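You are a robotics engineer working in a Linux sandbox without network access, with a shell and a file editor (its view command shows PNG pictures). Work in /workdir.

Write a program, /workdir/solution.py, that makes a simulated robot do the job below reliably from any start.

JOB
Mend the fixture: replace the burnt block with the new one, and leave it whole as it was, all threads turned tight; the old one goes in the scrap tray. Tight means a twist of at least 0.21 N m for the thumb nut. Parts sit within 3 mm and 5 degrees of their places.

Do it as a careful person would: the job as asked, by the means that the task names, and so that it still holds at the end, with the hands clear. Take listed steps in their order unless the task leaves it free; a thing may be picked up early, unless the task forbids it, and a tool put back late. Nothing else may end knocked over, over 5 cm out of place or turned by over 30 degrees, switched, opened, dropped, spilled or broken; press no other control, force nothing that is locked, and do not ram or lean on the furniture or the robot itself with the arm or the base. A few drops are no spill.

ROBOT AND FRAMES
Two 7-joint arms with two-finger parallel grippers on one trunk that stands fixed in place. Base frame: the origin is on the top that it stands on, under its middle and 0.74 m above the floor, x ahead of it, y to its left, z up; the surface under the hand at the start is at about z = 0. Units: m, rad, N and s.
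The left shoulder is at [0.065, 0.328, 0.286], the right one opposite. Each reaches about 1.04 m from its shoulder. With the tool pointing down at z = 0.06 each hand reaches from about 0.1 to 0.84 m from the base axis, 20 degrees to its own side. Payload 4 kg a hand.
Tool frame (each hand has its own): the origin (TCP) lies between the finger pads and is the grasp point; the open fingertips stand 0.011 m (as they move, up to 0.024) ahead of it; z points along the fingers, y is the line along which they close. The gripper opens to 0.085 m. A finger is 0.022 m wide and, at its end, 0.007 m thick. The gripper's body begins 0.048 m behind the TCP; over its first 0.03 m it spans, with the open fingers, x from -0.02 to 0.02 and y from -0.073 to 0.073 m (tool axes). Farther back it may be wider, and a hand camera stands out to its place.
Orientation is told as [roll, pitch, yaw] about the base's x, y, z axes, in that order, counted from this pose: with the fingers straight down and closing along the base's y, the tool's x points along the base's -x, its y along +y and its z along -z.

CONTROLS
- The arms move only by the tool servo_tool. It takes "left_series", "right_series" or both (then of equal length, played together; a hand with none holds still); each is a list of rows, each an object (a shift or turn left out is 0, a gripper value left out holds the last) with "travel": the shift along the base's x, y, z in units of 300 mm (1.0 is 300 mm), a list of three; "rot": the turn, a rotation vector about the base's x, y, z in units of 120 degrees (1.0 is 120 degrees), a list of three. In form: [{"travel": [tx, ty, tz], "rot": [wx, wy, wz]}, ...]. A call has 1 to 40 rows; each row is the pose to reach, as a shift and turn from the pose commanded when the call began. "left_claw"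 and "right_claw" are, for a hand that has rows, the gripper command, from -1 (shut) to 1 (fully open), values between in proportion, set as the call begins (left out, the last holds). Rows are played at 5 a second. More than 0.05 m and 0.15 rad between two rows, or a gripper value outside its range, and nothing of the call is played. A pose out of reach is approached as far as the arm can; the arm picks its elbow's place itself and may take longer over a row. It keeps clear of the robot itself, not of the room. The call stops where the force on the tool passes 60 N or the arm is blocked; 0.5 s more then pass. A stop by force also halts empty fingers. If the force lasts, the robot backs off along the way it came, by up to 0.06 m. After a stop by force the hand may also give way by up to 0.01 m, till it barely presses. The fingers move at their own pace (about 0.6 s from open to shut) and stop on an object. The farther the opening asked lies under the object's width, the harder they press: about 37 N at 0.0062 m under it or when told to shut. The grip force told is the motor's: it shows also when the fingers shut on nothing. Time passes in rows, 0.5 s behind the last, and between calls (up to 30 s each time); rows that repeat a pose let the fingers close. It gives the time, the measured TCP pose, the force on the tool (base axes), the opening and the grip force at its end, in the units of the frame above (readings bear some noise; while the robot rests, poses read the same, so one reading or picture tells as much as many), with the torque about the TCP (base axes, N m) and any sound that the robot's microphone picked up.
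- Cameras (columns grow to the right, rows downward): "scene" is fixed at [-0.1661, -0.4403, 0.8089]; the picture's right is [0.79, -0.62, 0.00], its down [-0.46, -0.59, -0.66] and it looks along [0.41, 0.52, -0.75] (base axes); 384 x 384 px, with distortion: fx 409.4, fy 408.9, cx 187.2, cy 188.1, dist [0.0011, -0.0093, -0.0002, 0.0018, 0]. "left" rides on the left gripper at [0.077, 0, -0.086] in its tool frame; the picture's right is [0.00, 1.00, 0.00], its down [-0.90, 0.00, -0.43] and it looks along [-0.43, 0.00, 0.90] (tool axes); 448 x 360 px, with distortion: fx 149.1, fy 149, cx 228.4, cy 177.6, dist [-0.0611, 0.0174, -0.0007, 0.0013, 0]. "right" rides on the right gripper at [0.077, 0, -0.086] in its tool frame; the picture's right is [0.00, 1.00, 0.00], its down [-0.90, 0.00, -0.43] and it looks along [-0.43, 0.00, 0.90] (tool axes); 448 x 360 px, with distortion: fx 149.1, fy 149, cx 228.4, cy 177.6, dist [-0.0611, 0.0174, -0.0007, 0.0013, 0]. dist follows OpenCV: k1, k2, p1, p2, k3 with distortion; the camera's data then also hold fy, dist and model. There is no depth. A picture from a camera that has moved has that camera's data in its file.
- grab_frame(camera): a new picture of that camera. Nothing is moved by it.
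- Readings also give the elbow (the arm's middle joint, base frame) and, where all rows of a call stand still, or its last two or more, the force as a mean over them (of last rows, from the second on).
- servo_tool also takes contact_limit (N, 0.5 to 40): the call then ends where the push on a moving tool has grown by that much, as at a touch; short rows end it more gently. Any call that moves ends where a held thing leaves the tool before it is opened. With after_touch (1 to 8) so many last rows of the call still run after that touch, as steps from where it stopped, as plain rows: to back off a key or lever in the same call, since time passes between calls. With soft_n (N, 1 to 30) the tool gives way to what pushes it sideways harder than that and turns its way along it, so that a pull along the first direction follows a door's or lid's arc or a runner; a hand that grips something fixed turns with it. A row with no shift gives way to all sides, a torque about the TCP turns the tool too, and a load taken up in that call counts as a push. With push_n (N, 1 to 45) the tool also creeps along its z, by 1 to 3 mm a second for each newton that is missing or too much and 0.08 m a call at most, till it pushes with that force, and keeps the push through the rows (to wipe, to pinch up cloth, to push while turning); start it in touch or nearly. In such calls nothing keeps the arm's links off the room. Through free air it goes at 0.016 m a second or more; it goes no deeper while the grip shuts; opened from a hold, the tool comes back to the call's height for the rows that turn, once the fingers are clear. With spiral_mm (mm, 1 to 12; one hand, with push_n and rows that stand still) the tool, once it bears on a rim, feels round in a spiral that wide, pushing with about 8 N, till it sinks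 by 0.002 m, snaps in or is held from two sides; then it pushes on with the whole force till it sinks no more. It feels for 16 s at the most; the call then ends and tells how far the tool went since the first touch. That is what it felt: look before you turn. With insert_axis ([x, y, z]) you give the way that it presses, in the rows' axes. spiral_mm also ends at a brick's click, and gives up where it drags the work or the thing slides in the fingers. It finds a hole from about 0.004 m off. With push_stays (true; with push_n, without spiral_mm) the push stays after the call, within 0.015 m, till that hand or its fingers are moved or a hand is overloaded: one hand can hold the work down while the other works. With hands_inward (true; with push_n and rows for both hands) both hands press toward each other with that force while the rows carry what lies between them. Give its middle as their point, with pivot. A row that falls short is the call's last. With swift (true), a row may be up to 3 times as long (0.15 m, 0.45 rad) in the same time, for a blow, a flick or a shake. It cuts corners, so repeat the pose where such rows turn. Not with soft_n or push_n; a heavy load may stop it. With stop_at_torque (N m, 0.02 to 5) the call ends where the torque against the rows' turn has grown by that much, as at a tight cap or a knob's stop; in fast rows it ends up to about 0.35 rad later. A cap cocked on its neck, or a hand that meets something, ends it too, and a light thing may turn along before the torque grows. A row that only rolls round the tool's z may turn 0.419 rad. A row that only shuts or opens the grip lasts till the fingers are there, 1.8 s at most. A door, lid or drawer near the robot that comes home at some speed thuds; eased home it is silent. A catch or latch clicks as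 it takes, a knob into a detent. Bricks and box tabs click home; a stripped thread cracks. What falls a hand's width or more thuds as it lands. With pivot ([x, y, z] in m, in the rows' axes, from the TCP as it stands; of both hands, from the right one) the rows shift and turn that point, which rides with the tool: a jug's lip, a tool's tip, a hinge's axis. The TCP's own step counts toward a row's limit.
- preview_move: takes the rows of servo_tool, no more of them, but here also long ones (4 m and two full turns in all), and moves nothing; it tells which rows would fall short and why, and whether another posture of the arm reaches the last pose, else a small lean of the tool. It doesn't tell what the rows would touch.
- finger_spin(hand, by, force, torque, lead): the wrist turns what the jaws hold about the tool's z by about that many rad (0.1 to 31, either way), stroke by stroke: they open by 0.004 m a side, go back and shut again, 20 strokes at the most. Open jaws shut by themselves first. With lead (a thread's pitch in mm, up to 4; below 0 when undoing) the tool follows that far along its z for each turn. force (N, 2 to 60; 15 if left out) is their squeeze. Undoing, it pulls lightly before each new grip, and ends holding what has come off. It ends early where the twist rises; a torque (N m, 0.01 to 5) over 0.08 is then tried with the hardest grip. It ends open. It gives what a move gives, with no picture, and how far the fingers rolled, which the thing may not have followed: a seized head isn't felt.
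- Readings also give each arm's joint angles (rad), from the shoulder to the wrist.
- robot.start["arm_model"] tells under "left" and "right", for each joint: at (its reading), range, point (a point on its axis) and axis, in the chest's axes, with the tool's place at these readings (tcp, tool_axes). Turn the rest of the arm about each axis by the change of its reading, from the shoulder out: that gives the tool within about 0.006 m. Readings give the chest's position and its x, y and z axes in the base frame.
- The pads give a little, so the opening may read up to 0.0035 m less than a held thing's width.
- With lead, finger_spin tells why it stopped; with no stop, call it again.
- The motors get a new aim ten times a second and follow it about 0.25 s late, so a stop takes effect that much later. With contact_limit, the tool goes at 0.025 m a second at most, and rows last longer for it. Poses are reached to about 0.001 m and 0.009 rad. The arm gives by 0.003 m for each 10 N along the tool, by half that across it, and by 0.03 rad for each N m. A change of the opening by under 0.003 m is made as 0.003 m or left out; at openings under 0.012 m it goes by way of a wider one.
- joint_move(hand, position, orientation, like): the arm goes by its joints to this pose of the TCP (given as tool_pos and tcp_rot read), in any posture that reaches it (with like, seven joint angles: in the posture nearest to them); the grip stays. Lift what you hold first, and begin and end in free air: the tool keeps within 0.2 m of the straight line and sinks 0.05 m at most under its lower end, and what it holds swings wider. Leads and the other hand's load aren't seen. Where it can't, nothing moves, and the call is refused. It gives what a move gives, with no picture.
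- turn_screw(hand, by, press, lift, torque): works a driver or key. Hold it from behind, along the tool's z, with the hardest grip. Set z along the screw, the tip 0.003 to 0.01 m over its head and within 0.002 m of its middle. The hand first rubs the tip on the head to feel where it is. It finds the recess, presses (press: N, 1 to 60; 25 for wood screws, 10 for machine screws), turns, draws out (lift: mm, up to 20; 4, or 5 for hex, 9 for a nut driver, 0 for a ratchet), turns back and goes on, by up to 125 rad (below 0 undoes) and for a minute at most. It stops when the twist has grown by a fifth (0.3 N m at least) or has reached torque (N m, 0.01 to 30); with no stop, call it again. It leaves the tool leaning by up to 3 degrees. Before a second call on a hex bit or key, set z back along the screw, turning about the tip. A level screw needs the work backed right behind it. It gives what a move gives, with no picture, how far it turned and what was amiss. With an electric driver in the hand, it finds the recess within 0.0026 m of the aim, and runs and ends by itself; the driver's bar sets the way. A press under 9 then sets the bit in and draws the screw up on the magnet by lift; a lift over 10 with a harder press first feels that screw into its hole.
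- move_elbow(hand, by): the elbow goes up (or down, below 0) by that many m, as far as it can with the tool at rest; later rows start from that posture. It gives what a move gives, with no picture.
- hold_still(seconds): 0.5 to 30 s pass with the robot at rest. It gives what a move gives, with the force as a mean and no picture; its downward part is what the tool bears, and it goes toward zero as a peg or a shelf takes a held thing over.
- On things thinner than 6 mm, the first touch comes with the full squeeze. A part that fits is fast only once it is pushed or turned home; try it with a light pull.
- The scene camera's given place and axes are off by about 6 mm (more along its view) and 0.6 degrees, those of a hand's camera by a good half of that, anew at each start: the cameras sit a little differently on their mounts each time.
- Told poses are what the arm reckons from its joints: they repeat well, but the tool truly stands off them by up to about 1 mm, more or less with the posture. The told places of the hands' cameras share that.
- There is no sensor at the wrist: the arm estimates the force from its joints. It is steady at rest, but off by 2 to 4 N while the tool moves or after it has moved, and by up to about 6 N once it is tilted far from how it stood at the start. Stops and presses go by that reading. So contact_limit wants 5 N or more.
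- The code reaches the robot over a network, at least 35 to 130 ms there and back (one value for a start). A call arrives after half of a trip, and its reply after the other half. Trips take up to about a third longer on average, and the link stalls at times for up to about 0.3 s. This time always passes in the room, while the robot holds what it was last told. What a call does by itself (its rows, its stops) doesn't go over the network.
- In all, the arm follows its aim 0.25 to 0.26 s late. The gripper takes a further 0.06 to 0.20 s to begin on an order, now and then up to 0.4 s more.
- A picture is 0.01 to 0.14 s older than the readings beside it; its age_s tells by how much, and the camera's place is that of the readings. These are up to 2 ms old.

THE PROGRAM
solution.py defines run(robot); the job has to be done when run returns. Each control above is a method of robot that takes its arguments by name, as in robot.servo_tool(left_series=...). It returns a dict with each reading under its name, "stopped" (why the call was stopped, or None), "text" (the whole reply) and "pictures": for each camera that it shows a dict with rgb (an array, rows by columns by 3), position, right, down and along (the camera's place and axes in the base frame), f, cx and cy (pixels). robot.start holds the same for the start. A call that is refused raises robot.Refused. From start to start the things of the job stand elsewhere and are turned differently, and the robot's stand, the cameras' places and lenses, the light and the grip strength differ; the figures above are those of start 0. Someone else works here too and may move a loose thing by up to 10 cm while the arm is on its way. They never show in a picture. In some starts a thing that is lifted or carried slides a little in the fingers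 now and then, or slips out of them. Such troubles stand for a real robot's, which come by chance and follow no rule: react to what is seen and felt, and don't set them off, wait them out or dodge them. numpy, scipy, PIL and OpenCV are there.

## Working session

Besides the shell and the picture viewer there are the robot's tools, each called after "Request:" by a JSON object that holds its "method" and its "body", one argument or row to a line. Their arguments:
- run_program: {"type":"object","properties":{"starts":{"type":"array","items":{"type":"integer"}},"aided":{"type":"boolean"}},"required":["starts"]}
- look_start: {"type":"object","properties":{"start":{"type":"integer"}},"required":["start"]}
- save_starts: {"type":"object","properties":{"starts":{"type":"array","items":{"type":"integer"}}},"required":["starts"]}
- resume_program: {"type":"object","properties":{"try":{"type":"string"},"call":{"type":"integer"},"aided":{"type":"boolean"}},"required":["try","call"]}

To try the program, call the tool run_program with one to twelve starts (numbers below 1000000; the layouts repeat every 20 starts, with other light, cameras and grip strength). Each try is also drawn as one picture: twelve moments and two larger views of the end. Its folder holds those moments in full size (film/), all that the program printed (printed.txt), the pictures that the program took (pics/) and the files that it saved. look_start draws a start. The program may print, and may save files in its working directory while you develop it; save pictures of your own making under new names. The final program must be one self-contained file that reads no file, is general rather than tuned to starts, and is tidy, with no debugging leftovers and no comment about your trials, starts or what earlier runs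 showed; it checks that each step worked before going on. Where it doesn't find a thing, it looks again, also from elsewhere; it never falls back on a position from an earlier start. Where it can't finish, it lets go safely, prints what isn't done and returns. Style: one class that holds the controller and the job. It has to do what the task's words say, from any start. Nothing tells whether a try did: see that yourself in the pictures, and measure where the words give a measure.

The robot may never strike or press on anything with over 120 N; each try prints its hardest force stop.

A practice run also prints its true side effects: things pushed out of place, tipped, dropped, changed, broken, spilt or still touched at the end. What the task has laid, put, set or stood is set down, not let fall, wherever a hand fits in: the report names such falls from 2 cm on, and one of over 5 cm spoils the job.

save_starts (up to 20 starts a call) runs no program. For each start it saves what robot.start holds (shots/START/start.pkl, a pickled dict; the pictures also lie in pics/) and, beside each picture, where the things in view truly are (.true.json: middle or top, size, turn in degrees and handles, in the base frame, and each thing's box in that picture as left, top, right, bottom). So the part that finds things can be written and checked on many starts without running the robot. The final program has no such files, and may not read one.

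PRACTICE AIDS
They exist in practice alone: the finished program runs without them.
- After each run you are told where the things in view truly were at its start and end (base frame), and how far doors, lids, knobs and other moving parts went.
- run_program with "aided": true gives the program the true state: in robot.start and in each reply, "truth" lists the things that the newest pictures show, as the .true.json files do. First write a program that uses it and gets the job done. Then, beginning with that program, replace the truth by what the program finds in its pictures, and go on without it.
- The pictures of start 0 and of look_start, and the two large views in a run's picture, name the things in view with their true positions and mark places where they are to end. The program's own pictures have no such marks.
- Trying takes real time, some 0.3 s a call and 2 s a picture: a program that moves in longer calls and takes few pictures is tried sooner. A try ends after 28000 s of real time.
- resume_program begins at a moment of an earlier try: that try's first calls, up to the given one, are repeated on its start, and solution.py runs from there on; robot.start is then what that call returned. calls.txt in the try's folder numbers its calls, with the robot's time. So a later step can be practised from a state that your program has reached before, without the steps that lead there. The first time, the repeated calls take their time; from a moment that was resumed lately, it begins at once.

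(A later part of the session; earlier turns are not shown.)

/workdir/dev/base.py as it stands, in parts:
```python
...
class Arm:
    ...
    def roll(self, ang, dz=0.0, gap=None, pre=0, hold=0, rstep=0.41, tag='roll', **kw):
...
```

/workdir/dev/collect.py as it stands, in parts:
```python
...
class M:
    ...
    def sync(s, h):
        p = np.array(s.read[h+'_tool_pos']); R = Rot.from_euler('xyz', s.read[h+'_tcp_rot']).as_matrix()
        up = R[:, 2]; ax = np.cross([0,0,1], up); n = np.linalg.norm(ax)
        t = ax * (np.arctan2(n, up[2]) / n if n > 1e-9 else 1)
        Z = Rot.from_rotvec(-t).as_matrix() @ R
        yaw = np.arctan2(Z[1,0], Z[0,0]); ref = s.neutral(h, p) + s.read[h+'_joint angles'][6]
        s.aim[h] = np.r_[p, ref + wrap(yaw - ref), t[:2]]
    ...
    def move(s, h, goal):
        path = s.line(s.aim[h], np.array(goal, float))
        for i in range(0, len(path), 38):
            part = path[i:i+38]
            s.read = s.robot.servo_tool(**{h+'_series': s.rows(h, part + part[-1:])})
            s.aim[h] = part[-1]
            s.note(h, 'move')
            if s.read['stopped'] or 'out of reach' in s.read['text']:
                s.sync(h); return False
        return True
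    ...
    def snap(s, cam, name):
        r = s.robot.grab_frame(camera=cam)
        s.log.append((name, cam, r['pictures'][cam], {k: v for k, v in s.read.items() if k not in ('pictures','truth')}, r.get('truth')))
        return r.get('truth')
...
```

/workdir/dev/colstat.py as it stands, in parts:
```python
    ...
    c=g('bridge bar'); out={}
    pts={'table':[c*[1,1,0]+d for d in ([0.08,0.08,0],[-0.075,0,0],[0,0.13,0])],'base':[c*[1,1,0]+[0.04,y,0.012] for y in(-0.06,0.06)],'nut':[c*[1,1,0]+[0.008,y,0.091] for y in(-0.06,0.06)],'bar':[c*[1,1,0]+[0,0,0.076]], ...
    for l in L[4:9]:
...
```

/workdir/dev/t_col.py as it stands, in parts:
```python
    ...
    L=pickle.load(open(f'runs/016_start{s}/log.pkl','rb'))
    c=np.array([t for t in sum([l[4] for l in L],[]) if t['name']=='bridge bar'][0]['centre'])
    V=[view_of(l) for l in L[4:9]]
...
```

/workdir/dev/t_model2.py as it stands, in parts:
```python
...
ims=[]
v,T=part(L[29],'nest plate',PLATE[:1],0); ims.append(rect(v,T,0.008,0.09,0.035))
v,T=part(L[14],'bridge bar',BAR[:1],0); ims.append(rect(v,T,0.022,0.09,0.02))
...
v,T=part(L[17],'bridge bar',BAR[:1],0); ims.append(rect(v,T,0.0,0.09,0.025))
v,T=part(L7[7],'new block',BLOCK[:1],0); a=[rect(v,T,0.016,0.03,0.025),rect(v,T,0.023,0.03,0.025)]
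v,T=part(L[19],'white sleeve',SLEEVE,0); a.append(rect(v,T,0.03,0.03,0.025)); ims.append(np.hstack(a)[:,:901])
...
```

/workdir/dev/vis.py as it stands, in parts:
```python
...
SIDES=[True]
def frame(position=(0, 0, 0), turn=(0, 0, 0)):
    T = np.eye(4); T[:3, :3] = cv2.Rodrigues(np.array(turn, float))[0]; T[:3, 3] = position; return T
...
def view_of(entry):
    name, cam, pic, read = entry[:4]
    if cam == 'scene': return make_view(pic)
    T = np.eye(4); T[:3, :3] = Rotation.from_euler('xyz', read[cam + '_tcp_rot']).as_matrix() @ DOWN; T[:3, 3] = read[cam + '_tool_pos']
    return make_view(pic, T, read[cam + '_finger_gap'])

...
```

```bash
cd /workdir; cat > src/mend.py <<'E'
"""Mends the pin fixture: takes it apart, swaps the burnt block for the new one and builds it up again.

Things are found by fitting models of their edges to the pictures of the working hand's camera.
A frame is a 4 x 4 matrix. A tool pose is [x, y, z, yaw, tilt about x, tilt about y]; its yaw runs on
beyond a full turn, as the wrist does.
"""
from itertools import product
from types import SimpleNamespace as Record

import cv2
import numpy as np
from scipy.spatial.transform import Rotation


# ---------------------------------------------------------------- geometry

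def frame(position=(0, 0, 0), turn=(0, 0, 0)):
    result = np.eye(4)
    result[:3, :3] = cv2.Rodrigues(np.array(turn, float))[0]
    result[:3, 3] = position
    return result


def apply(transform, points):
    return np.asarray(points, float) @ transform[:3, :3].T + transform[:3, 3]


def tool_frame(pose):
    return frame(pose[:3], (pose[4], pose[5], 0)) @ frame(turn=(0, 0, pose[3])) @ np.diag([-1.0, 1, -1, 1])


def heading(vector):
    return np.arctan2(vector[1], vector[0])


def direction(angle):
    return np.array([np.cos(angle), np.sin(angle)])


def wrap(angle, period=2 * np.pi):
    return (angle + period / 2) % period - period / 2


def tilt_of(axis):
    """The turn about x and y that takes the vertical into this axis."""
    return np.arctan2(np.hypot(*axis[:2]), axis[2]) * direction(heading(axis) + np.pi / 2)


def at_height(pose, z):
    return np.r_[pose[:2], z, pose[3:]]


def ramp(value, low, high):
    return np.clip((value - low) / (high - low), 0, 1)


def prism(outline, bottom, top, is_round=False, drawn=True):
    """A convex upright solid; one without height is a mark on a face."""
    sides = np.roll(outline, -1, 0) - outline
    normals = np.c_[sides[:, 1], -sides[:, 0]] / np.linalg.norm(sides, axis=1)[:, None]
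    walls = np.c_[normals, np.zeros(len(outline)), (normals * outline).sum(1)]
    return Record(outline=outline, bottom=bottom, top=top, is_round=is_round, drawn=drawn,
                  planes=np.r_[walls, [[0, 0, 1, top], [0, 0, -1, -bottom]]],
                  corners=np.array([(x, y, z) for z in (bottom, top) for x, y in outline]))


def box(length, width, bottom, top, x=0.0, y=0.0, drawn=True):
    outline = np.array([[1, 1], [-1, 1], [-1, -1], [1, -1]]) * [length / 2, width / 2] + [x, y]
    return prism(outline, bottom, top, False, drawn)


def disc(diameter, bottom, top, x=0.0, y=0.0, drawn=True):
    outline = direction(np.arange(16) * np.pi / 8).T * diameter * 0.506 + [x, y]
    return prism(outline, bottom, top, True, drawn)


def shifted(solids, by):
    return [prism(s.outline + by[:2], s.bottom + by[2], s.top + by[2], s.is_round, s.drawn) for s in solids]


def hidden(solids, points, eye, margin):
    """Tells which of the points the solids, grown by the margin, hide from the eye."""
    result = np.zeros(len(points), bool)
    for solid in solids:
        if solid.top > solid.bottom:
            room = solid.planes[:, 3] + margin - points @ solid.planes[:, :3].T
            rate = (eye - points) @ solid.planes[:, :3].T
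            rate[np.abs(rate) < 1e-12] = 1e-12
            enters = np.where(rate < 0, room / rate, 0).max(1)
            leaves = np.where(rate > 0, room / rate, 1).min(1)
            result |= enters < leaves
    return result


def edge_points(solids, eye, with_sides):
    """Points along the solids' top rims, or along all their edges, with the edges' directions."""
    starts, ends = [], []
    for solid in (s for s in solids if s.drawn):
        low, high = np.split(solid.corners, 2)
        starts.append(high)
        ends.append(np.roll(high, -1, 0))
        if with_sides and solid.top > solid.bottom + 0.003:
            facing = solid.planes[:-2, :3] @ eye > solid.planes[:-2, 3]
            upright = (facing != np.roll(facing, 1)) | (not solid.is_round)
            starts += [low, low[upright]]
            ends += [np.roll(low, -1, 0), high[upright]]
    starts, spans = np.concatenate(starts), np.concatenate(ends) - np.concatenate(starts)
    lengths = np.linalg.norm(spans, axis=1)
    counts = np.ceil(lengths / 0.004).astype(int)
    edge = np.repeat(np.arange(len(counts)), counts)
    along = np.concatenate([(np.arange(count) + 0.5) / count for count in counts])
    return starts[edge] + spans[edge] * along[:, None], spans[edge] / lengths[edge, None]


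def fingertip(gap):
    """How far the fingertips stand ahead of the TCP at this opening."""
    return np.sqrt(0.0572 ** 2 - (gap / 2 - 0.005) ** 2) - 0.0332


def gripper_hulls(gap):
    """Corners of convex pieces that enclose fingers, links and palm, in the tool frame."""
    pad, tip = gap / 2, fingertip(gap)
    pieces = [
        [(0.011, pad, tip), (0.011, pad + 0.008, tip), (0.011, pad + 0.016, tip - 0.012),
         (0.0135, pad + 0.022, tip - 0.036), (0.011, pad, tip - 0.038)],
        [(0.0195, pad + 0.002, tip - 0.04), (0.0195, pad + 0.014, tip - 0.038), (0.0195, 0.02, -0.09),
         (0.0195, 0.007, -0.08)],
        [(0.0135, pad + 0.01, tip - 0.04), (0.0135, pad + 0.027, tip - 0.036),
         (0.0135, 0.045 + 0.65 * pad, -0.072), (0.0135, 0.03, -0.085)],
        [(0.02, 0, -0.05), (0.02, 0.022, -0.05), (0.0375, 0.04, -0.088), (0.0375, 0, -0.088)]]
    return [np.array([(front * x, side * y, z) for x, y, z in piece for front in (-1, 1)])
            for piece in pieces for side in (-1, 1)]


def hand_points(gap):
    """Points that fill the gripper, its camera and the wrist, in the tool frame."""
    hulls = gripper_hulls(gap) + [box(0.05, 0.05, -0.12, -0.075, 0.08).corners,
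                                  box(0.09, 0.09, -0.25, -0.11).corners]
    return np.concatenate([(share * hull[:, None] + (1 - share) * hull).reshape(-1, 3)
                           for hull in hulls for share in (0.25, 0.5)])


# ---------------------------------------------------------------- what the job is made of

SIDES = {'left': 1, 'right': -1}
SHOULDER = np.array([0.065, 0.328, 0.286])
WRIST_BEHIND_TCP = 0.31
WRIST_SWING = 0.75 * np.pi
TRAVEL_HEIGHT, OVERVIEW_HEIGHT, CLEAR_HEIGHT = 0.145, 0.32, 0.39
PRESS = 0.003

STUDS = (-0.06, 0.06)
STUD_TIP, THREAD_START, STUD_LEDGE = 0.0885, 0.0835, 0.076
STROKE_RISE = 0.00125 * WRIST_SWING / np.pi
TIGHTENING_TORQUE = 0.5
BASE_SIZE = np.array([0.1946, 0.103])
BASE = ([box(*BASE_SIZE, 0, 0.012)]
        + [disc(0.023, 0.012, 0.028, x, drawn=False) for x in STUDS]
        + [disc(0.008, 0.028, STUD_TIP, x, drawn=False) for x in STUDS]
        + [box(0.004, 0.025, 0.012, 0.017, x, drawn=False) for x in (-0.028, 0.028)])

UPRIGHT, ON_SIDE, ON_END, OVERTURNED = (0, 0, 0), (np.pi / 2, 0, 0), (0, np.pi / 2, 0), (np.pi, 0, 0)

# A kind's frame lies in the middle of its underside, x along its length. The fingertips stay `clear` above
# that underside, `rests` are the ways it can lie, and `catches` the heights at which it can snag going on.
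NUT = Record(size=(0.03, 0.03, 0.015), is_round=True, colour='brass', clear=0.0024,
             rests=(UPRIGHT, ON_END), catches=(STUD_TIP,),
             solids=[disc(0.03, 0, 0.015), disc(0.0085, 0.015, 0.015)])
SLEEVE = Record(size=(0.02, 0.02, 0.03), is_round=True, colour='pale', clear=0.006,
                rests=(UPRIGHT, ON_END), catches=(STUD_TIP, STUD_LEDGE),
                solids=[disc(0.02, 0, 0.03), disc(0.008, 0.03, 0.03)])
BAR = Record(size=(0.152, 0.026, 0.022), is_round=False, colour='pale', clear=0.009,
             rests=(UPRIGHT, ON_SIDE, OVERTURNED), catches=(STUD_TIP - 0.012, STUD_LEDGE - 0.012),
             solids=[box(0.152, 0.026, 0.012, 0.022), box(0.05, 0.024, 0, 0.012, drawn=False)]
             + [disc(0.009, 0.022, 0.022, x) for x in STUDS])
PLATE = Record(size=(0.152, 0.056, 0.008), is_round=False, colour='grey', clear=0.0018,
               rests=(UPRIGHT,), catches=(STUD_TIP, STUD_LEDGE),
               solids=[box(0.152, 0.056, 0, 0.008), box(0.025, 0.011, 0.008, 0.008)]
               + [disc(0.009, 0.008, 0.008, x) for x in STUDS]
               + [box(0.074, 0.004, 0.008, 0.01, 0, y) for y in (-0.026, 0.026)])
BLOCK = Record(size=(0.048, 0.03, 0.016), is_round=False, colour='brass', clear=0.005,
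               rests=(UPRIGHT, ON_SIDE, ON_END), catches=(0.017,),
               solids=[box(0.048, 0.03, 0, 0.016), box(0.022, 0.009, 0.016, 0.025, drawn=False)])
TRAY = Record(size=(0.13, 0.1, 0.028), is_round=False, colour='red', rests=(UPRIGHT,),
              solids=[box(0.13, 0.1, 0, 0.004, drawn=False), box(0.13, 0.1, 0.028, 0.028)]
              + [box(0.003, 0.1, 0, 0.028, x, drawn=False) for x in (-0.0635, 0.0635)]
              + [box(0.13, 0.003, 0, 0.028, 0, y, drawn=False) for y in (-0.0485, 0.0485)])

# Maps of the table top have x in their columns and y in their rows.
CELL, MAP_CORNER = 0.0025, np.array([-0.1, -0.6])
MAP = np.stack(np.meshgrid(np.arange(320), np.arange(480)), -1) * CELL + MAP_CORNER


def cells(points):
    """The index of the map's cells under these points."""
    index = np.round((np.asarray(points)[..., :2] - MAP_CORNER) / CELL).astype(int)
    return np.clip(index[..., 1], 0, MAP.shape[0] - 1), np.clip(index[..., 0], 0, MAP.shape[1] - 1)


def brush(size):
    return cv2.getStructuringElement(cv2.MORPH_ELLIPSE, (size, size))


def distance_from(mask):
    return cv2.distanceTransform((mask == 0).astype(np.uint8), cv2.DIST_L2, 5) * CELL


def middle(kind, pose):
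    return apply(pose, (0, 0, kind.size[2] / 2))


def span(kind, pose):
    """The heights of a thing's lowest and highest points."""
    heights = apply(pose, np.concatenate([solid.corners for solid in kind.solids]))[:, 2]
    return heights.min(), heights.max()


def laid(kind, turned, place, floor):
    """The frame of a thing that is turned this way and rests on the floor with its middle over the place."""
    return frame((*(place[:2] - middle(kind, turned)[:2]), floor - span(kind, turned)[0])) @ turned


def is_upright(kind, pose):
    return (abs(pose[2, 2]) if kind.is_round else pose[2, 2]) > 0.9


# ---------------------------------------------------------------- pictures

def project(view, points, camera=None):
    camera = view.camera if camera is None else camera
    local = (points - camera[:3, 3]) @ camera[:3, :3]
    depth = np.maximum(local[..., 2], 1e-3)
    x, y = local[..., 0] / depth, local[..., 1] / depth
    fx, fy, cx, cy, k1, k2, p1, p2, k3 = view.lens
    r = np.minimum(x * x + y * y, 6)
    k = 1 + r * (k1 + r * (k2 + r * k3))
    return np.clip(np.stack([fx * (x * k + 2 * p1 * x * y + p2 * (r + 2 * x * x)) + cx,
                             fy * (y * k + p1 * (r + 2 * y * y) + 2 * p2 * x * y) + cy], -1), -5000, 5000)


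def sample(image, pixels):
    flat = pixels.reshape(-1, 2).astype(np.float32)
    padded = np.pad(flat, ((0, 1024 - len(flat) % 1024), (0, 0))).reshape(-1, 1024, 2)
    values = cv2.remap(image, padded, None, cv2.INTER_LINEAR).reshape(-1, *image.shape[2:])
    return values[:len(flat)].reshape(pixels.shape[:-1] + image.shape[2:])


def from_above(view, image, z):
    """The map that the picture gives of the level plane at this height."""
    return sample(image, project(view, np.dstack([MAP, np.full(MAP.shape[:2], z)])))


def silhouette(view, hulls):
    mask = np.zeros(view.image.shape[:2], np.float32)
    for hull in hulls:
        cv2.fillConvexPoly(mask, cv2.convexHull(np.round(project(view, hull)).astype(np.int32)), 1.0)
    return mask


def hulls_of(things):
    return [apply(pose, s.corners) for solids, pose in things for s in solids if s.top > s.bottom]


def place_camera(view, camera):
    """Sets where the view was taken from, and masks the gripper in it."""
    view.camera = camera
    gripper = [] if view.tool is None else [apply(view.tool, hull) for hull in gripper_hulls(view.gap)]
    view.open = cv2.erode(1 - silhouette(view, gripper), np.ones((3, 3), np.uint8), borderValue=0)


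def camera_frame(picture):
    axes = Rotation.from_matrix(np.array([picture['right'], picture['down'], picture['along']]).T)
    return frame(picture['position'], axes.as_rotvec())


def make_view(picture, tool, gap):
    """A picture with its camera, and with a map for each colour that matters."""
    lens = (picture['f'], picture.get('fy', picture['f']), picture['cx'] - 0.5, picture['cy'] - 0.5,
            *picture.get('dist', [0] * 5))
    view = Record(told=camera_frame(picture), tool=tool, gap=gap, lens=lens,
                  image=cv2.GaussianBlur(picture['rgb'].astype(np.float32), (0, 0), 0.6))
    place_camera(view, view.told)
    balanced = view.image
    if tool is not None:
        gripper = view.image[cv2.erode(1 - view.open, brush(15)) > 0]
        cast = gripper[np.ptp(gripper, axis=1) < 8 + 0.3 * gripper.mean(1)].mean(0)
        balanced = view.image * cast.mean() / cast
    log = np.log(balanced + 8)
    red, blue = log[..., 0] - log[..., 1], log[..., 2] - log[..., 1]
    grey = ramp(np.abs(blue - red), 0.2, 0.1) * ramp(np.abs(red), 0.28, 0.16)
    yellow = ramp(red - blue, 0.25, 0.5) * ramp(blue, -0.12, -0.28) * ramp(red, 0.7, 0.5) * ramp(red, -0.1, 0.05)
    view.colours = {'mat': ramp(red, -0.3, -0.55) * ramp(blue, -0.45, -0.3) * ramp(blue, 0.3, 0.18),
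                    'red': ramp(red, 0.35, 0.55) * ramp(blue, -0.45, -0.3),
                    'brass': np.maximum(yellow, ramp(view.image[..., :2].min(-1), 225, 245)),
                    'grey': grey,
                    'pale': grey * ramp(balanced[..., 0], 60, 90)}
    return view


def visible_edges(view, solids, pose, others, with_sides):
    """The model's edge points that the view can show, with their pixels and the edges' normals there."""
    eye = apply(np.linalg.inv(pose), view.camera[:3, 3])
    points, directions = edge_points(solids, eye, with_sides)
    seen = ~hidden(solids, points, eye, -0.0003)
    for other, other_pose in others:
        into = np.linalg.inv(other_pose) @ pose
        seen &= ~hidden(other, apply(into, points), apply(into, eye), 0.0005)
    pixels = project(view, apply(pose, points))
    along = project(view, apply(pose, points + directions * 1e-4)) - pixels
    size = np.linalg.norm(along, axis=1)
    seen &= (sample(view.open, pixels) > 0.99) & (size > 0.01)
    return points[seen], pixels[seen], along[seen, ::-1] * [1, -1] / size[seen, None]


def edge_strength(view, pixels, normals):
    along = normals[..., ::-1] * [1, -1]
    step = sum(sample(view.image, pixels + along * k + normals * 0.75)
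               - sample(view.image, pixels + along * k - normals * 0.75) for k in (-1, 0, 1))
    return np.linalg.norm(step, axis=-1) / 3


def best_shift(view, pixels, normals, reach):
    shifts = np.array(list(product(np.arange(-reach, reach + 1.0), repeat=2)))
    strength = edge_strength(view, pixels + shifts[:, None], normals[None])
    return shifts[(strength / (strength + 20)).mean(1).argmax()]


def match_edges(view, pixels, normals, reach):
    """For each pixel, the nearest strong edge along its normal and how far that edge can be trusted."""
    steps = np.arange(-reach - 0.5, reach + 0.51, 0.5)
    strength = edge_strength(view, pixels[:, None] + steps[:, None] * normals[:, None], normals[:, None])
    before, here, after = strength[:, :-2], strength[:, 1:-1], strength[:, 2:]
    merit = ((here >= before) & (here > after)) * here / (here + 20) * np.exp(-0.5 * (steps[1:-1] / reach) ** 2)
    best = np.arange(len(pixels)), merit.argmax(1)
    curve = np.minimum(before[best] + after[best] - 2 * here[best], -1e-6)
    offsets = (steps[1:-1][best[1]] + 0.25 * (before[best] - after[best]) / curve) * (merit[best] > 0)
    return pixels + offsets[:, None] * normals, ramp(here[best], 5, 20) * (merit[best] > 0)


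def fit_edges(views, solids, pose_of, spread, search, others=(), with_sides=False, camera_of=None):
    """Finds the parameters, each expected within its spread of 0, that lay the model's edges on the views'.

    Returns them with the share of the edges that the views bear out.
    """
    def errors(values):
        pose = pose_of(values)
        return np.concatenate([
            ((project(view, apply(pose, points), camera_of and camera_of(values, view)) - found) * normals).sum(1)
            for view, points, found, normals, _ in matches])

    x, spread = np.zeros(len(spread)), np.array(spread, float)
    for reach in (3, 3, 2, 1.5, 1.5) if search > 4 else (3, 2, 1.5):
        matches = []
        for view in views:
            if camera_of:
                place_camera(view, camera_of(x, view))
            points, pixels, normals = visible_edges(view, solids, pose_of(x), others, with_sides)
            if len(points) >= 10:
                found, trust = match_edges(view, pixels + best_shift(view, pixels, normals, search), normals, reach)
                matches.append((view, points, found, normals, trust))
        if not matches:
            return x, 0.0
        trust = np.concatenate([match[-1] for match in matches])
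        for step in range(1, 7):
            error = errors(x)
            slopes = np.stack([(errors(x + nudge / 100) - error) * 100 for nudge in np.diag(spread)], 1)
            weights = trust / (1 + (error / max(0.5, (reach + search) / step)) ** 2)
            x = x - spread * np.linalg.solve(slopes.T @ (slopes * weights[:, None]) + np.eye(len(x)),
                                             slopes.T @ (weights * error) + x / spread)
        search = 0
    return x, float(np.mean(trust * np.exp(-0.5 * (errors(x) / 0.8) ** 2)))


# ---------------------------------------------------------------- the controller and the job

class Mender:
    """Does the job with one arm, the one across from the fixture; the other waits at the side."""

    def __init__(self, robot):
        self.robot, self.reading = robot, robot.start
        self.aims, self.brackets = {}, {}
        for self.hand in SIDES:
            self.aim = self.measured()
            told = camera_frame(robot.start['pictures'][self.hand])
            self.brackets[self.hand] = np.linalg.inv(tool_frame(self.aim)) @ told
        self.camera_error = np.eye(4)
        self.fixture = None
        self.held = None
        self.mat_seen = np.zeros(MAP.shape[:2], bool)
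        self.taken_spots = []

        def part(name, kind, x=0.0, z=0.0):
            return Record(name=name, kind=kind, seat=np.array([x, 0, z]), pose=None, grip=None, width=None)

        self.nuts = [part('thumb nut', NUT, x, 0.076) for x in STUDS]
        self.bar = part('bridge bar', BAR, z=0.054)
        self.sleeves = [part('sleeve', SLEEVE, x, 0.036) for x in STUDS]
        self.plate = part('nest plate', PLATE, z=0.028)
        self.burnt = part('burnt block', BLOCK, z=0.012)
        self.new = part('new block', BLOCK, z=0.012)
        self.tray = part('scrap tray', TRAY)
        self.stack = [self.burnt, self.plate, *self.sleeves, self.bar, *self.nuts]

    # ------------------------------------------------------------ the job

    def run(self):
        steps = [('find the fixture', self.find_fixture), ('find the new block and the tray', self.survey_table)]
        steps += [(f'take off a {p.name}', self.take_off, p) for p in self.stack[:0:-1]]
        steps += [('put the burnt block in the tray', self.scrap)]
        steps += [(f'fit a {p.name}', self.put_on, p) for p in [self.new, *self.stack[1:]]]
        steps += [('check the finished job', self.inspect)]
        for number, (_, action, *parts) in enumerate(steps):
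            try:
                action(*parts)
            except (RuntimeError, self.robot.Refused) as trouble:
                print(f'Stopped: {trouble}. Not done:', '; '.join(step[0] for step in steps[number:]))
                break
        self.withdraw()

    def take_off(self, part):
        self.bring(part, self.lay_aside, self.is_aside)

    def scrap(self):
        self.bring(self.burnt, self.lay_in_tray, self.is_in_tray)

    def put_on(self, part):
        if part.kind is not NUT:
            return self.bring(part, self.mount, self.is_seated)
        for _ in range(3):
            self.bring(part, self.mount, self.is_on_stud)
            if self.screw_on(part):
                return
        raise RuntimeError('a thumb nut will not go tight')

    def bring(self, part, deliver, has_arrived):
        """Picks the part up and delivers it, from wherever it is, till it is seen to have arrived."""
        for _ in range(10):
            self.find(part)
            if has_arrived(part):
                return
            if self.pick(part):
                deliver(part)
        raise RuntimeError(f'the {part.name} could not be brought to its place')

    def inspect(self):
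        for part in (self.bar, *self.nuts):
            self.find(part)
            if not self.is_seated(part):
                raise RuntimeError(f'the {part.name} is not in its place')
        self.scrap()

    def withdraw(self):
        try:
            if self.held:
                self.lay_aside(self.held)
        except (RuntimeError, self.robot.Refused):
            self.set_down(self.held, self.aim - [0, 0, span(self.held.kind, self.held_pose())[0], 0, 0, 0])
        self.move(at_height(self.aim, max(self.aim[2], OVERVIEW_HEIGHT)))

    # ------------------------------------------------------------ where parts belong

    def seat_of(self, part, z=None):
        return self.fixture @ frame(part.seat if z is None else (*part.seat[:2], z))

    def offset(self, part):
        """Where the part is from its seat, in the fixture's axes."""
        return apply(np.linalg.inv(self.seat_of(part)), part.pose[:3, 3])

    def is_lined_up(self, part):
        turn = wrap(heading(part.pose[:, 0]) - heading(self.fixture[:, 0]), np.pi)
        return (np.hypot(*self.offset(part)[:2]) < 0.003 and part.pose[2, 2] > 0.997
                and (part.kind.is_round or abs(turn) < 0.08))

    def is_seated(self, part):
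        return self.is_lined_up(part) and abs(self.offset(part)[2]) < 0.003

    def is_on_stud(self, nut):
        return self.is_lined_up(nut) and -0.003 < self.offset(nut)[2] < THREAD_START - nut.seat[2] + 0.003

    def is_aside(self, part):
        place = apply(np.linalg.inv(self.fixture), middle(part.kind, part.pose))
        return (np.abs(place[:2]) > BASE_SIZE / 2 + 0.005).any() and span(part.kind, part.pose)[0] < 0.008

    def is_in_tray(self, part):
        place = apply(np.linalg.inv(self.tray.pose), middle(part.kind, part.pose))
        return (np.abs(place[:2]) < [0.052, 0.037]).all() and span(part.kind, part.pose)[0] < 0.009

    # ------------------------------------------------------------ handling parts

    def pick(self, part):
        """Grips the part and lifts it; tells whether it is in the hand."""
        if part in self.nuts and self.is_on_stud(part) and self.offset(part)[2] < 0.006:
            self.unscrew(part)
        elif not self.grasp(part):
            return False
        start = self.aim
        if self.move(at_height(start, max(start[2] + 0.01, TRAVEL_HEIGHT)), step=0.01, guard=20):
            return self.still_holding()
        if self.still_holding():
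            self.set_down(part, start)
        return False

    def grasp(self, part):
        pose, width = self.choose(self.grasps(part), f'grip the {part.name}', part)
        if not self.travel(pose, width + 0.014):
            return False
        if not self.is_lined_up(part):
            low, high = span(part.kind, part.pose)
            self.move(at_height(pose, pose[2] + max(0.03, high - low + 0.01)))
            planned = part.pose
            if not self.confirm(part, [planned], [self.look()]):
                return False
            pose[:2] += (middle(part.kind, part.pose) - middle(part.kind, planned))[:2]
            if np.linalg.norm(pose[:2] - self.aim[:2]) > 0.012:
                return False
            self.move(at_height(pose, self.aim[2]))
        if not self.lower(pose[2], step=0.006):
            return False
        if not self.close_on(width):
            self.open_to(width + 0.014)
            return False
        self.take_hold(part, width)
        return True

    def grasps(self, part):
        """Ways to grip the part. One that lies over is best taken with a lean, so that it can be stood up."""
        kind, centre = part.kind, middle(part.kind, part.pose)
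        upright = is_upright(kind, part.pose)
        if upright and kind.is_round:
            closings = [(self.yaw_at(centre) + k * np.pi / 8, 1) for k in range(8)]
        else:
            closings = [(heading(part.pose[:, axis]) + np.pi / 2, axis) for axis in range(3)
                        if abs(part.pose[2, axis]) < 0.6 and kind.size[axis] < 0.06]
        floor = span(kind, part.pose)[0] + (kind.clear if upright else 0.003)
        if self.is_seated(part):
            centre, floor = middle(kind, self.seat_of(part)), part.seat[2] + kind.clear
            closings = closings if kind.is_round else [(heading(self.fixture[:, 0]), 1)]
        for (yaw, axis), half_turn, lean in product(closings, (0, np.pi), (0, -0.25, 0.25, -0.55, 0.55, -0.8, 0.8)):
            if upright:
                cost = (axis != 1) + (lean != 0) + abs(lean)
            else:
                cost = 2 * (axis == 2 or abs(lean) < 0.5) + abs(abs(lean) - 0.7)
            yaw, width = yaw + half_turn, kind.size[axis]
            pose = np.r_[0, 0, 0, yaw, lean * direction(yaw + np.pi / 2)]
            pads = np.r_[centre[:2], floor + 0.008 * np.cos(lean) + 0.011 * abs(np.sin(lean))]
            pose[:3] = pads - tool_frame(pose)[:3, 2] * (fingertip(width) - 0.008)
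            yield cost, pose, width

    def take_hold(self, part, width):
        """Notes how the part lies in the fingers, which have just centred it."""
        grip = np.linalg.inv(tool_frame(np.r_[self.measured()[:3], self.aim[3:]])) @ part.pose
        if not (part.kind.is_round and is_upright(part.kind, part.pose)):
            across = grip[:3, np.abs(grip[1, :3]).argmax()]
            grip = frame(turn=np.cross(across * np.sign(across[1]), (0, 1, 0))) @ grip
        grip[1, 3] -= middle(part.kind, grip)[1]
        part.grip, part.width, self.held = grip, width, part

    def held_pose(self):
        return tool_frame(self.aim) @ self.held.grip

    def still_holding(self):
        """Tells whether the part is still in the fingers; if not, notes where it left them."""
        part = self.held
        if part and self.gap() < part.width - 0.005:
            part.pose, self.held = self.held_pose(), None
        return self.held is not None

    def sits_true(self, part):
        """Looks at the part in the fingers and measures it; tells whether it is still as it was gripped."""
        view = self.look()
        guess = view.tool @ part.grip
        spread = (0.003, 0.0007, 0.0005, 0.005, 0.01, 0.01)
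        pose, score = self.fit_part(part, [view], guess, spread, 2, view.tool)
        moved = (middle(part.kind, pose) - middle(part.kind, guess)) @ view.tool[:3, :3]
        if score < 0.45 or np.linalg.norm(moved) > 0.002:
            return False
        part.grip = frame((0.7 * moved[0], 0, 0)) @ part.grip
        return True

    def carrying_pose(self, part, place, floor, yaw, lean=(0, 0)):
        """The tool pose that rests the held part on the floor, as nearly upright as the hand can turn it."""
        turned = tool_frame(np.r_[0, 0, 0, yaw, 0, 0]) @ part.grip
        ups = [sign * turned[:3, axis] for axis, sign in product((2, 1, 0), (1, -1))]
        if not part.kind.is_round:
            ups.append(ups.pop(1))
        up = next(axis for axis in ups if axis[2] > 0.45)
        pose = np.r_[0, 0, 0, yaw, lean - tilt_of(up)]
        turned = tool_frame(pose) @ part.grip
        pose[:3] = (laid(part.kind, turned, place, floor) - turned)[:3, 3]
        return pose

    def yaw_for(self, part, along):
        """The tool's yaw at which the held part's length points this way."""
        return along - heading((tool_frame(np.zeros(6)) @ part.grip)[:, 0])

    def lay_aside(self, part):
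        """Sets the held part down on a free spot of the mat."""
        for attempt in range(5):
            options = ((cost, self.carrying_pose(part, spot, 0, yaw), part.width)
                       for cost, spot, yaws in self.free_spots(part) for yaw in yaws)
            pose, _ = self.choose(options, f'lay the {part.name} aside')
            if not self.travel(pose):
                if not self.still_holding():
                    return
            elif attempt == 4 or self.spot_is_free(part, tool_frame(pose) @ part.grip):
                return self.set_down(part, pose)
        raise RuntimeError(f'the {part.name} could not be carried aside')

    def lay_in_tray(self, part):
        """Sets the held part down in the tray, leaning the hand where the tray is too near the shoulder."""
        if np.linalg.norm(self.aim[:2] - self.tray.pose[:2, 3]) > 0.06:
            self.find(self.tray)
        if not self.still_holding():
            return
        options = []
        for x, turn, lean in product((0, -0.02, 0.02), np.arange(12) * np.pi / 6, (0, 0.2, 0.35, 0.5, 0.65)):
            place = apply(self.tray.pose, (x, 0, 0))
            outward = heading(place - self.shoulder())
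            pose = self.carrying_pose(part, place, 0.004, outward + turn, lean * direction(outward + np.pi / 2))
            options.append((2 * lean + 10 * abs(x), pose, part.width))
        pose, _ = self.choose(options, 'reach into the tray')
        if self.travel(pose):
            self.set_down(part, pose)
        elif self.still_holding():
            self.lay_aside(part)

    def set_down(self, part, pose):
        """Lowers the held part till it bears, lets go and rises."""
        self.move(at_height(pose, min(self.aim[2], pose[2] + 0.025)))
        for depth in (PRESS, 3 * PRESS):
            if not self.still_holding() or not self.lower(pose[2] - depth):
                break
        self.release(part)

    def release(self, part):
        if self.still_holding():
            self.aim, self.held = self.aim, None
            part.pose = tool_frame(np.r_[self.measured()[:3], self.aim[3:]]) @ part.grip
            self.play([at_height(self.aim, self.measured()[2] - 0.0005)], part.width + 0.014)
        self.rise()

    def mount(self, part):
        """Puts the held part on its studs or into its seat; one that sits askew is laid aside to be gripped anew."""
        kind, seat = part.kind, self.seat_of(part)[:3, 3]
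        floor = THREAD_START if kind is NUT else seat[2]
        turned = tool_frame(np.zeros(6)) @ part.grip
        if not is_upright(kind, turned) or abs(turned[2, 2]) < 0.995 or part.width != kind.size[1]:
            return self.lay_aside(part)
        yaws = ([self.yaw_at(seat) + k * np.pi / 6 for k in range(12)] if kind.is_round else
                [self.yaw_for(part, heading(self.fixture[:, 0])) + k * np.pi for k in range(2)])
        pose, _ = self.choose(((0, self.carrying_pose(part, seat, floor, yaw), part.width) for yaw in yaws),
                              f'fit the {part.name}')
        stages = [pose[2] - floor + catch for catch in kind.catches]
        if self.travel(pose) and self.move(at_height(pose, stages[0] + 0.022)) and self.sits_true(part):
            pose = self.carrying_pose(part, seat, floor, pose[3])
            self.settle(at_height(pose, stages[0] + 0.008))
            if all(self.sink(part, z) for z in stages) and self.seat(pose[2]):
                return self.release(part)
        if self.still_holding():
            self.rise()
        if self.still_holding():
            self.lay_aside(part)

    def sink(self, part, z):
        """Gets the held part past a height at which it can snag, feeling round for the way if it does."""
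        for radii in ((0.0003, 0.0013), (0.0013, 0.0024), (0.0024, 0.0035), None):
            if not self.still_holding():
                return False
            if self.lower(z - PRESS):
                return True
            if radii is None or self.measured()[2] > z + 0.004:
                return False
            centre = at_height(self.aim, self.measured()[2] - 0.0024)
            share = np.linspace(0, 1, 25)
            spiral = np.tile(centre, (len(share), 1))
            spiral[:, :2] += (np.interp(share, (0, 1), radii) * direction(4 * np.pi * share)).T
            if not part.kind.is_round:
                spiral[:, 3] += 0.012 * np.sin(10 * np.pi * share)
            self.play([*spiral, centre])
            if self.lag() < 0.0012:
                self.move(np.r_[self.measured()[:2], self.aim[2:]])

    def seat(self, z):
        """Lowers the held part the rest of the way; tells whether it came to bear at the right height."""
        self.lower(z - 0.002, step=0.005)
        return self.still_holding() and self.measured()[2] < z + 0.0025

    # ------------------------------------------------------------ threads

    def reach_for_nut(self, nut, z, twist):
        """Sets the open fingers round a nut whose underside is at this height on its stud."""
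        place = self.seat_of(nut, z + NUT.clear + fingertip(NUT.size[1]))[:3, 3]
        pose = np.r_[place, self.neutral_yaw(place) + twist, 0, 0]
        if not (self.travel(pose, 0.042) and self.lower(pose[2], step=0.006)):
            raise RuntimeError('the fingers cannot get round a thumb nut')
        return pose

    def comes_loose(self):
        """Pulls lightly on the gripped nut; tells whether it follows."""
        start, z = self.aim, self.measured()[2]
        self.move(at_height(start, start[2] + 0.004))
        follows = self.measured()[2] > z + 0.0028
        if not follows:
            self.move(start)
        return follows

    def unscrew(self, nut):
        """Turns the nut back stroke by stroke, and ends holding it."""
        start = self.reach_for_nut(nut, nut.seat[2], -WRIST_SWING)
        for stroke in range(16):
            if not self.close_on(NUT.size[1]):
                raise RuntimeError('the fingers find no thumb nut on its stud')
            rise = min((stroke + 1) * STROKE_RISE, THREAD_START - nut.seat[2] + 0.001)
            self.move(start + [0, 0, rise, 2 * WRIST_SWING, 0, 0])
            if stroke >= 8:
                nut.pose = self.seat_of(nut, THREAD_START)
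                self.take_hold(nut, NUT.size[1])
                if self.comes_loose():
                    return
                self.held = None
            self.open_to(0.042)
            self.move(start + [0, 0, rise, 0, 0, 0])
        self.open_to(0.042)
        raise RuntimeError('a thumb nut does not come off')

    def screw_on(self, nut):
        """Runs the nut down its stud with a light grip, then tightens it; tells whether it is tight and home."""
        if self.offset(nut)[2] > 0.004:
            start = self.reach_for_nut(nut, THREAD_START, WRIST_SWING)
            for stroke in range(7):
                if not self.close_on(NUT.size[1], 0.005):
                    self.open_to(0.042)
                    return False
                drop = 0.001 + (stroke + 1) * STROKE_RISE
                self.move(start - [0, 0, drop, 2 * WRIST_SWING, 0, 0])
                self.open_to(0.042)
                self.move(start - [0, 0, drop - 0.001, WRIST_SWING * (stroke == 6), 0, 0])
        else:
            self.reach_for_nut(nut, nut.seat[2] + 0.001, 0)
        tight = False
        for _ in range(5):
            self.reading = self.robot.finger_spin(hand=self.hand, by=12, lead=1.25, torque=TIGHTENING_TORQUE)
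            self.aim = self.measured()
            tight = 'torque' in (self.reading['stopped'] or '') and abs(self.reading['fingers rolled']) < 0.3
            if tight:
                break
            self.move(np.r_[self.seat_of(nut)[:2, 3], max(self.aim[2], 0.1015), self.neutral_yaw(self.aim), 0, 0])
        nut.pose = self.seat_of(nut)
        self.open_to(0.044)
        self.find(nut)
        return tight and self.is_seated(nut)

    # ------------------------------------------------------------ finding things

    def look(self, camera=None):
        picture = self.robot.grab_frame(camera=camera or self.hand)['pictures'][camera or self.hand]
        if camera:
            return make_view(picture, None, None)
        view = make_view(picture, camera_frame(picture) @ np.linalg.inv(self.brackets[self.hand]), self.gap())
        place_camera(view, view.told @ self.camera_error)
        if self.fixture is not None:
            self.note_mat(view)
        return view

    def note_mat(self, view):
        mat = cv2.erode(view.colours['mat'] * view.open, brush(3))
        self.mat_seen |= from_above(view, mat, 0) > 0.8

    def find_fixture(self):
        """Looks over the table with all cameras, then measures the likeliest place from near by."""
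        for self.hand in SIDES:
            self.move(at_height(self.aim, CLEAR_HEIGHT))
        views = []
        for x, y, twist in ((0.25, 0.24, 0), (0.34, 0.18, 1.2), (0.3, 0.3, -1.2)):
            for self.hand in sorted(SIDES, key=lambda hand: abs(self.aims[hand][1])):
                place = (x, y * SIDES[self.hand], CLEAR_HEIGHT)
                self.move(np.r_[place, -np.pi + twist * SIDES[self.hand], 0, 0])
                views.append(self.look())
            views.append(self.look('scene'))
            guess = self.guess_fixture(views)
            working, idle = ('right', 'left') if guess[1, 3] > 0 else ('left', 'right')
            self.hand = idle
            place = (0.25, 0.62 * SIDES[idle], CLEAR_HEIGHT + 0.03)
            self.move(np.r_[place, self.neutral_yaw(place), 0, 0])
            self.hand = working
            if self.measure_fixture(guess):
                return
            self.move(at_height(self.aim, CLEAR_HEIGHT))
        raise RuntimeError('the fixture is not to be seen')

    @staticmethod
    def guess_fixture(views):
        """The place where something of the base's size stands on the mat, with brass over both studs."""
        def seen(colour, z):
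            return np.max([from_above(view, view.colours[colour] * view.open, z) for view in views], 0)

        mat, red, brass = seen('mat', 0.005), seen('red', 0.02), cv2.dilate(seen('brass', 0.09), brush(5))
        offsets = np.stack(np.meshgrid(np.arange(-56, 57), np.arange(-56, 57)), -1) * CELL
        best = (-np.inf, None)
        for yaw in np.arange(36) * np.pi / 36:
            local = np.abs(offsets @ frame(turn=(0, 0, yaw))[:2, :2])
            outside = (local - BASE_SIZE / 2).max(-1)
            inner, rim = outside < 0, (outside > 0) & (outside < 0.02)
            nuts = np.linalg.norm(local - (STUDS[1], 0), axis=-1) < 0.014
            score = sum(cv2.filter2D(layer, -1, (mask / mask.sum()).astype(np.float32))
                        for layer, mask in ((mat, rim), (-mat - red, inner), (brass * 0.5, nuts)))
            if score.max() > best[0]:
                best = (score.max(), frame((*MAP.reshape(-1, 2)[score.argmax()], 0), (0, 0, yaw)))
        return best[1]

    def measure_fixture(self, guess):
        """Fits the fixture's place and the camera's seat on the hand together, to views from all round."""
        whole = BASE + [solid for part in self.stack[1:] for solid in shifted(part.kind.solids, part.seat)]
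        views, x = [], np.zeros(9)
        rounds = ([(0, OVERVIEW_HEIGHT, 0), (0, 0.2, 0), (0, 0.2, 2.2), (0, 0.2, -2.2)],
                  [(STUDS[0], 0.135, twist) for twist in (-2.1, 0, 2.1)]
                  + [(STUDS[1], 0.135, twist) for twist in (2.1, 0, -2.1)])
        for search, vantages in zip((9, 0), rounds):
            for along, z, twist in vantages:
                place = apply(guess, (along, 0, z))
                pose = np.r_[place, self.neutral_yaw(place) + twist, 0, 0]
                self.move(at_height(pose, self.aim[2]))
                self.move(pose)
                views.append(self.look())
            x, score = fit_edges(views, whole, lambda v: guess @ frame((v[0], v[1], 0), (0, 0, v[2])),
                                 [0.01, 0.01, 0.1] + [0.004] * 3 + [0.008] * 3, search,
                                 camera_of=lambda v, view: view.told @ self.camera_error @ frame(v[3:6], v[6:]))
            if score < 0.6:
                self.camera_error = np.eye(4)
                return False
            guess = guess @ frame((x[0], x[1], 0), (0, 0, x[2]))
            self.camera_error = self.camera_error @ frame(x[3:6], x[6:])
        self.fixture = guess
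        for part in self.stack:
            part.pose = self.seat_of(part)
        for view in views:
            self.note_mat(view)
        return True

    def survey_table(self):
        """Maps the free mat from above, and finds the tray and the new block on it."""
        for number in range(3):
            view = self.overview(number)
            for part in (self.tray, self.new):
                if part.pose is None:
                    self.detect(part, [view])
        for part in (self.tray, self.new):
            if part.pose is None:
                self.find(part)

    def overview(self, number):
        """Looks down from high up, from another place for each number."""
        x, y, twist = ((0.24, -0.1, 0), (0.3, 0.08, -0.6), (0.4, 0.1, 0.6), (0.3, 0.0, 2.2),
                       (0.24, -0.2, -2.0))[number % 5]
        place = (x, y * SIDES[self.hand], OVERVIEW_HEIGHT)
        self.move(at_height(self.aim, OVERVIEW_HEIGHT))
        self.move(np.r_[place, self.neutral_yaw(place) + twist * SIDES[self.hand], 0, 0])
        return self.look()

    def find(self, part):
        """Looks at the part's last known place, then at whatever has its colour, till it is seen."""
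        places, visited, views = [] if part.pose is None else [middle(part.kind, part.pose)], [], []
        guesses = [] if part.pose is None else [part.pose]
        for number in range(5):
            while places and len(visited) < 3 * (number + 1):
                visited.append(places.pop(0))
                if self.go_to_see(visited[-1], turn=2.0 * number):
                    views = views[-1:] + [self.look()]
                    if self.confirm(part, guesses, views[-1:]) or self.detect(part, views):
                        return
                    places += [place for place, _ in self.patches(part, views[-1])
                               if all(np.linalg.norm((place - other)[:2]) > 0.04 for other in visited + places)]
            view = self.overview(number)
            places = [place for place, _ in self.patches(part, view)] + visited[:1]
            if visited:
                places.sort(key=lambda place: np.linalg.norm((place - visited[0])[:2]))
        raise RuntimeError(f'the {part.name} is not to be seen')

    def go_to_see(self, place, turn):
        """Brings the camera over the place; with a turn, it looks from another side."""
        self.rise()
        if not turn and np.linalg.norm(self.aim[:2] - place[:2]) < 0.03 and self.aim[2] < 0.2:
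            return True
        options = []
        for k, back, z in product(range(8), (0, 0.06), (TRAVEL_HEIGHT, 0.2, 0.26)):
            yaw = self.yaw_at(place) + turn + k * np.pi / 4
            pose = np.r_[place[:2] + back * direction(yaw), z, yaw, 0, 0]
            options.append((0.3 * min(k, 8 - k) * bool(turn) + 5 * back + 8 * z, pose, self.gap()))
        try:
            return self.travel(self.choose(options, 'look')[0])
        except RuntimeError:
            return False

    def things(self, without=()):
        """Solids and frames of all that is known to be there."""
        parts = [p for p in (*self.stack, self.new, self.tray)
                 if p.pose is not None and not any(p is other for other in without)]
        return [(BASE, self.fixture)] + [(p.kind.solids, self.held_pose() if p is self.held else p.pose)
                                         for p in parts]

    def fit_part(self, part, views, guess, spread, search, axes=np.eye(4)):
        """Fits the part from a guess, within a spread of shifts and turns in these axes; scores edges and colour."""
        kind, others = part.kind, self.things([part])
        pivot = axes.copy()
        pivot[:3, 3] = middle(kind, guess)
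        local = np.linalg.inv(pivot) @ guess
        with_sides = kind is SLEEVE or not is_upright(kind, guess)
        x, score = fit_edges(views, kind.solids, lambda v: pivot @ frame(v[:3], v[3:]) @ local, spread, search,
                             others, with_sides)
        pose, view = pivot @ frame(x[:3], x[3:]) @ local, views[-1]
        above = [hull for hull in hulls_of(others) if hull[:, 2].min() > middle(kind, pose)[2]]
        area = silhouette(view, hulls_of([(kind.solids[:1], pose)])) * view.open * (1 - silhouette(view, above))
        coloured = (view.colours[kind.colour] * area).sum() / (area.sum() + 10)
        return pose, score * float(ramp(coloured, 0.15, 0.45))

    def confirm(self, part, guesses, views):
        """Tells whether the views show the part at one of the guessed poses, or in its seat, and notes the pose."""
        guesses = [self.resting(part, guess) for guess in guesses]
        if part.pose is not None and part is not self.tray and np.hypot(*self.offset(part)[:2]) < 0.02:
            heights = {part.seat[2], *part.kind.catches, THREAD_START if part.kind is NUT else part.seat[2]}
            guesses = [self.seat_of(part, z) for z in heights]
            return self.accept(part, [self.fit_part(part, views, guess, STANDING / 4, 0) for guess in guesses])
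        return self.accept(part, [self.fit_part(part, views, guess, STANDING, 4) for guess in guesses])

    def resting(self, part, pose):
        return pose

    def detect(self, part, views):
        """Tries the part, lying every way it can, on each patch of its colour in the last view."""
        fits = []
        for place, along in self.patches(part, views[-1]):
            for rest, turn in product(part.kind.rests, (0, np.pi / 2, np.pi, -np.pi / 2)):
                turned = frame(turn=(0, 0, along + turn)) @ frame(turn=rest)
                if turn == 0 or rest != UPRIGHT or (turn == np.pi / 2 and part.kind.size[0] < 0.1):
                    guess = laid(part.kind, turned, place, place[2])
                    fits.append(self.fit_part(part, views[-1:], guess, STANDING * (2, 2, 1, 1, 1, 3), 5))
        return self.accept(part, fits)

    @staticmethod
    def accept(part, fits):
        pose, score = max(fits, key=lambda fit: fit[1], default=(None, 0))
        if score > 0.55:
            part.pose = pose
        return score > 0.55

    def patches(self, part, view):
        """Unexplained patches of the part's colour and size: the point that each rests on, and its direction."""
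        kind, eye = part.kind, view.camera[:3, 3]
        known = silhouette(view, hulls_of(self.things([part])))
        in_front = silhouette(view, hulls_of(self.things([part, self.plate, self.tray])[1:]))
        level = 0.02
        coloured = from_above(view, view.colours[kind.colour] * view.open * (1 - in_front), level) > 0.5
        coloured = cv2.morphologyEx(coloured.astype(np.uint8), cv2.MORPH_OPEN, brush(4))
        plain = from_above(view, np.maximum(view.colours['mat'], known) * view.open, level)
        shown = from_above(view, view.open, level)
        heights = self.heights([part, self.held])
        count, labels, stats, _ = cv2.connectedComponentsWithStats(coloured)
        found = []
        for label in range(1, count):
            if not 0.25 < stats[label, cv2.CC_STAT_AREA] * CELL ** 2 / (kind.size[0] * kind.size[1]) < 4:
                continue
            patch = (labels == label).astype(np.uint8)
            around = cv2.dilate(patch, brush(17)) > cv2.dilate(patch, brush(7))
            if plain[around].sum() < 0.55 * shown[around].sum():
                continue
            centre, sides, angle = cv2.minAreaRect(MAP[patch > 0].astype(np.float32))
            along = np.radians(angle) + (sides[1] > sides[0]) * np.pi / 2
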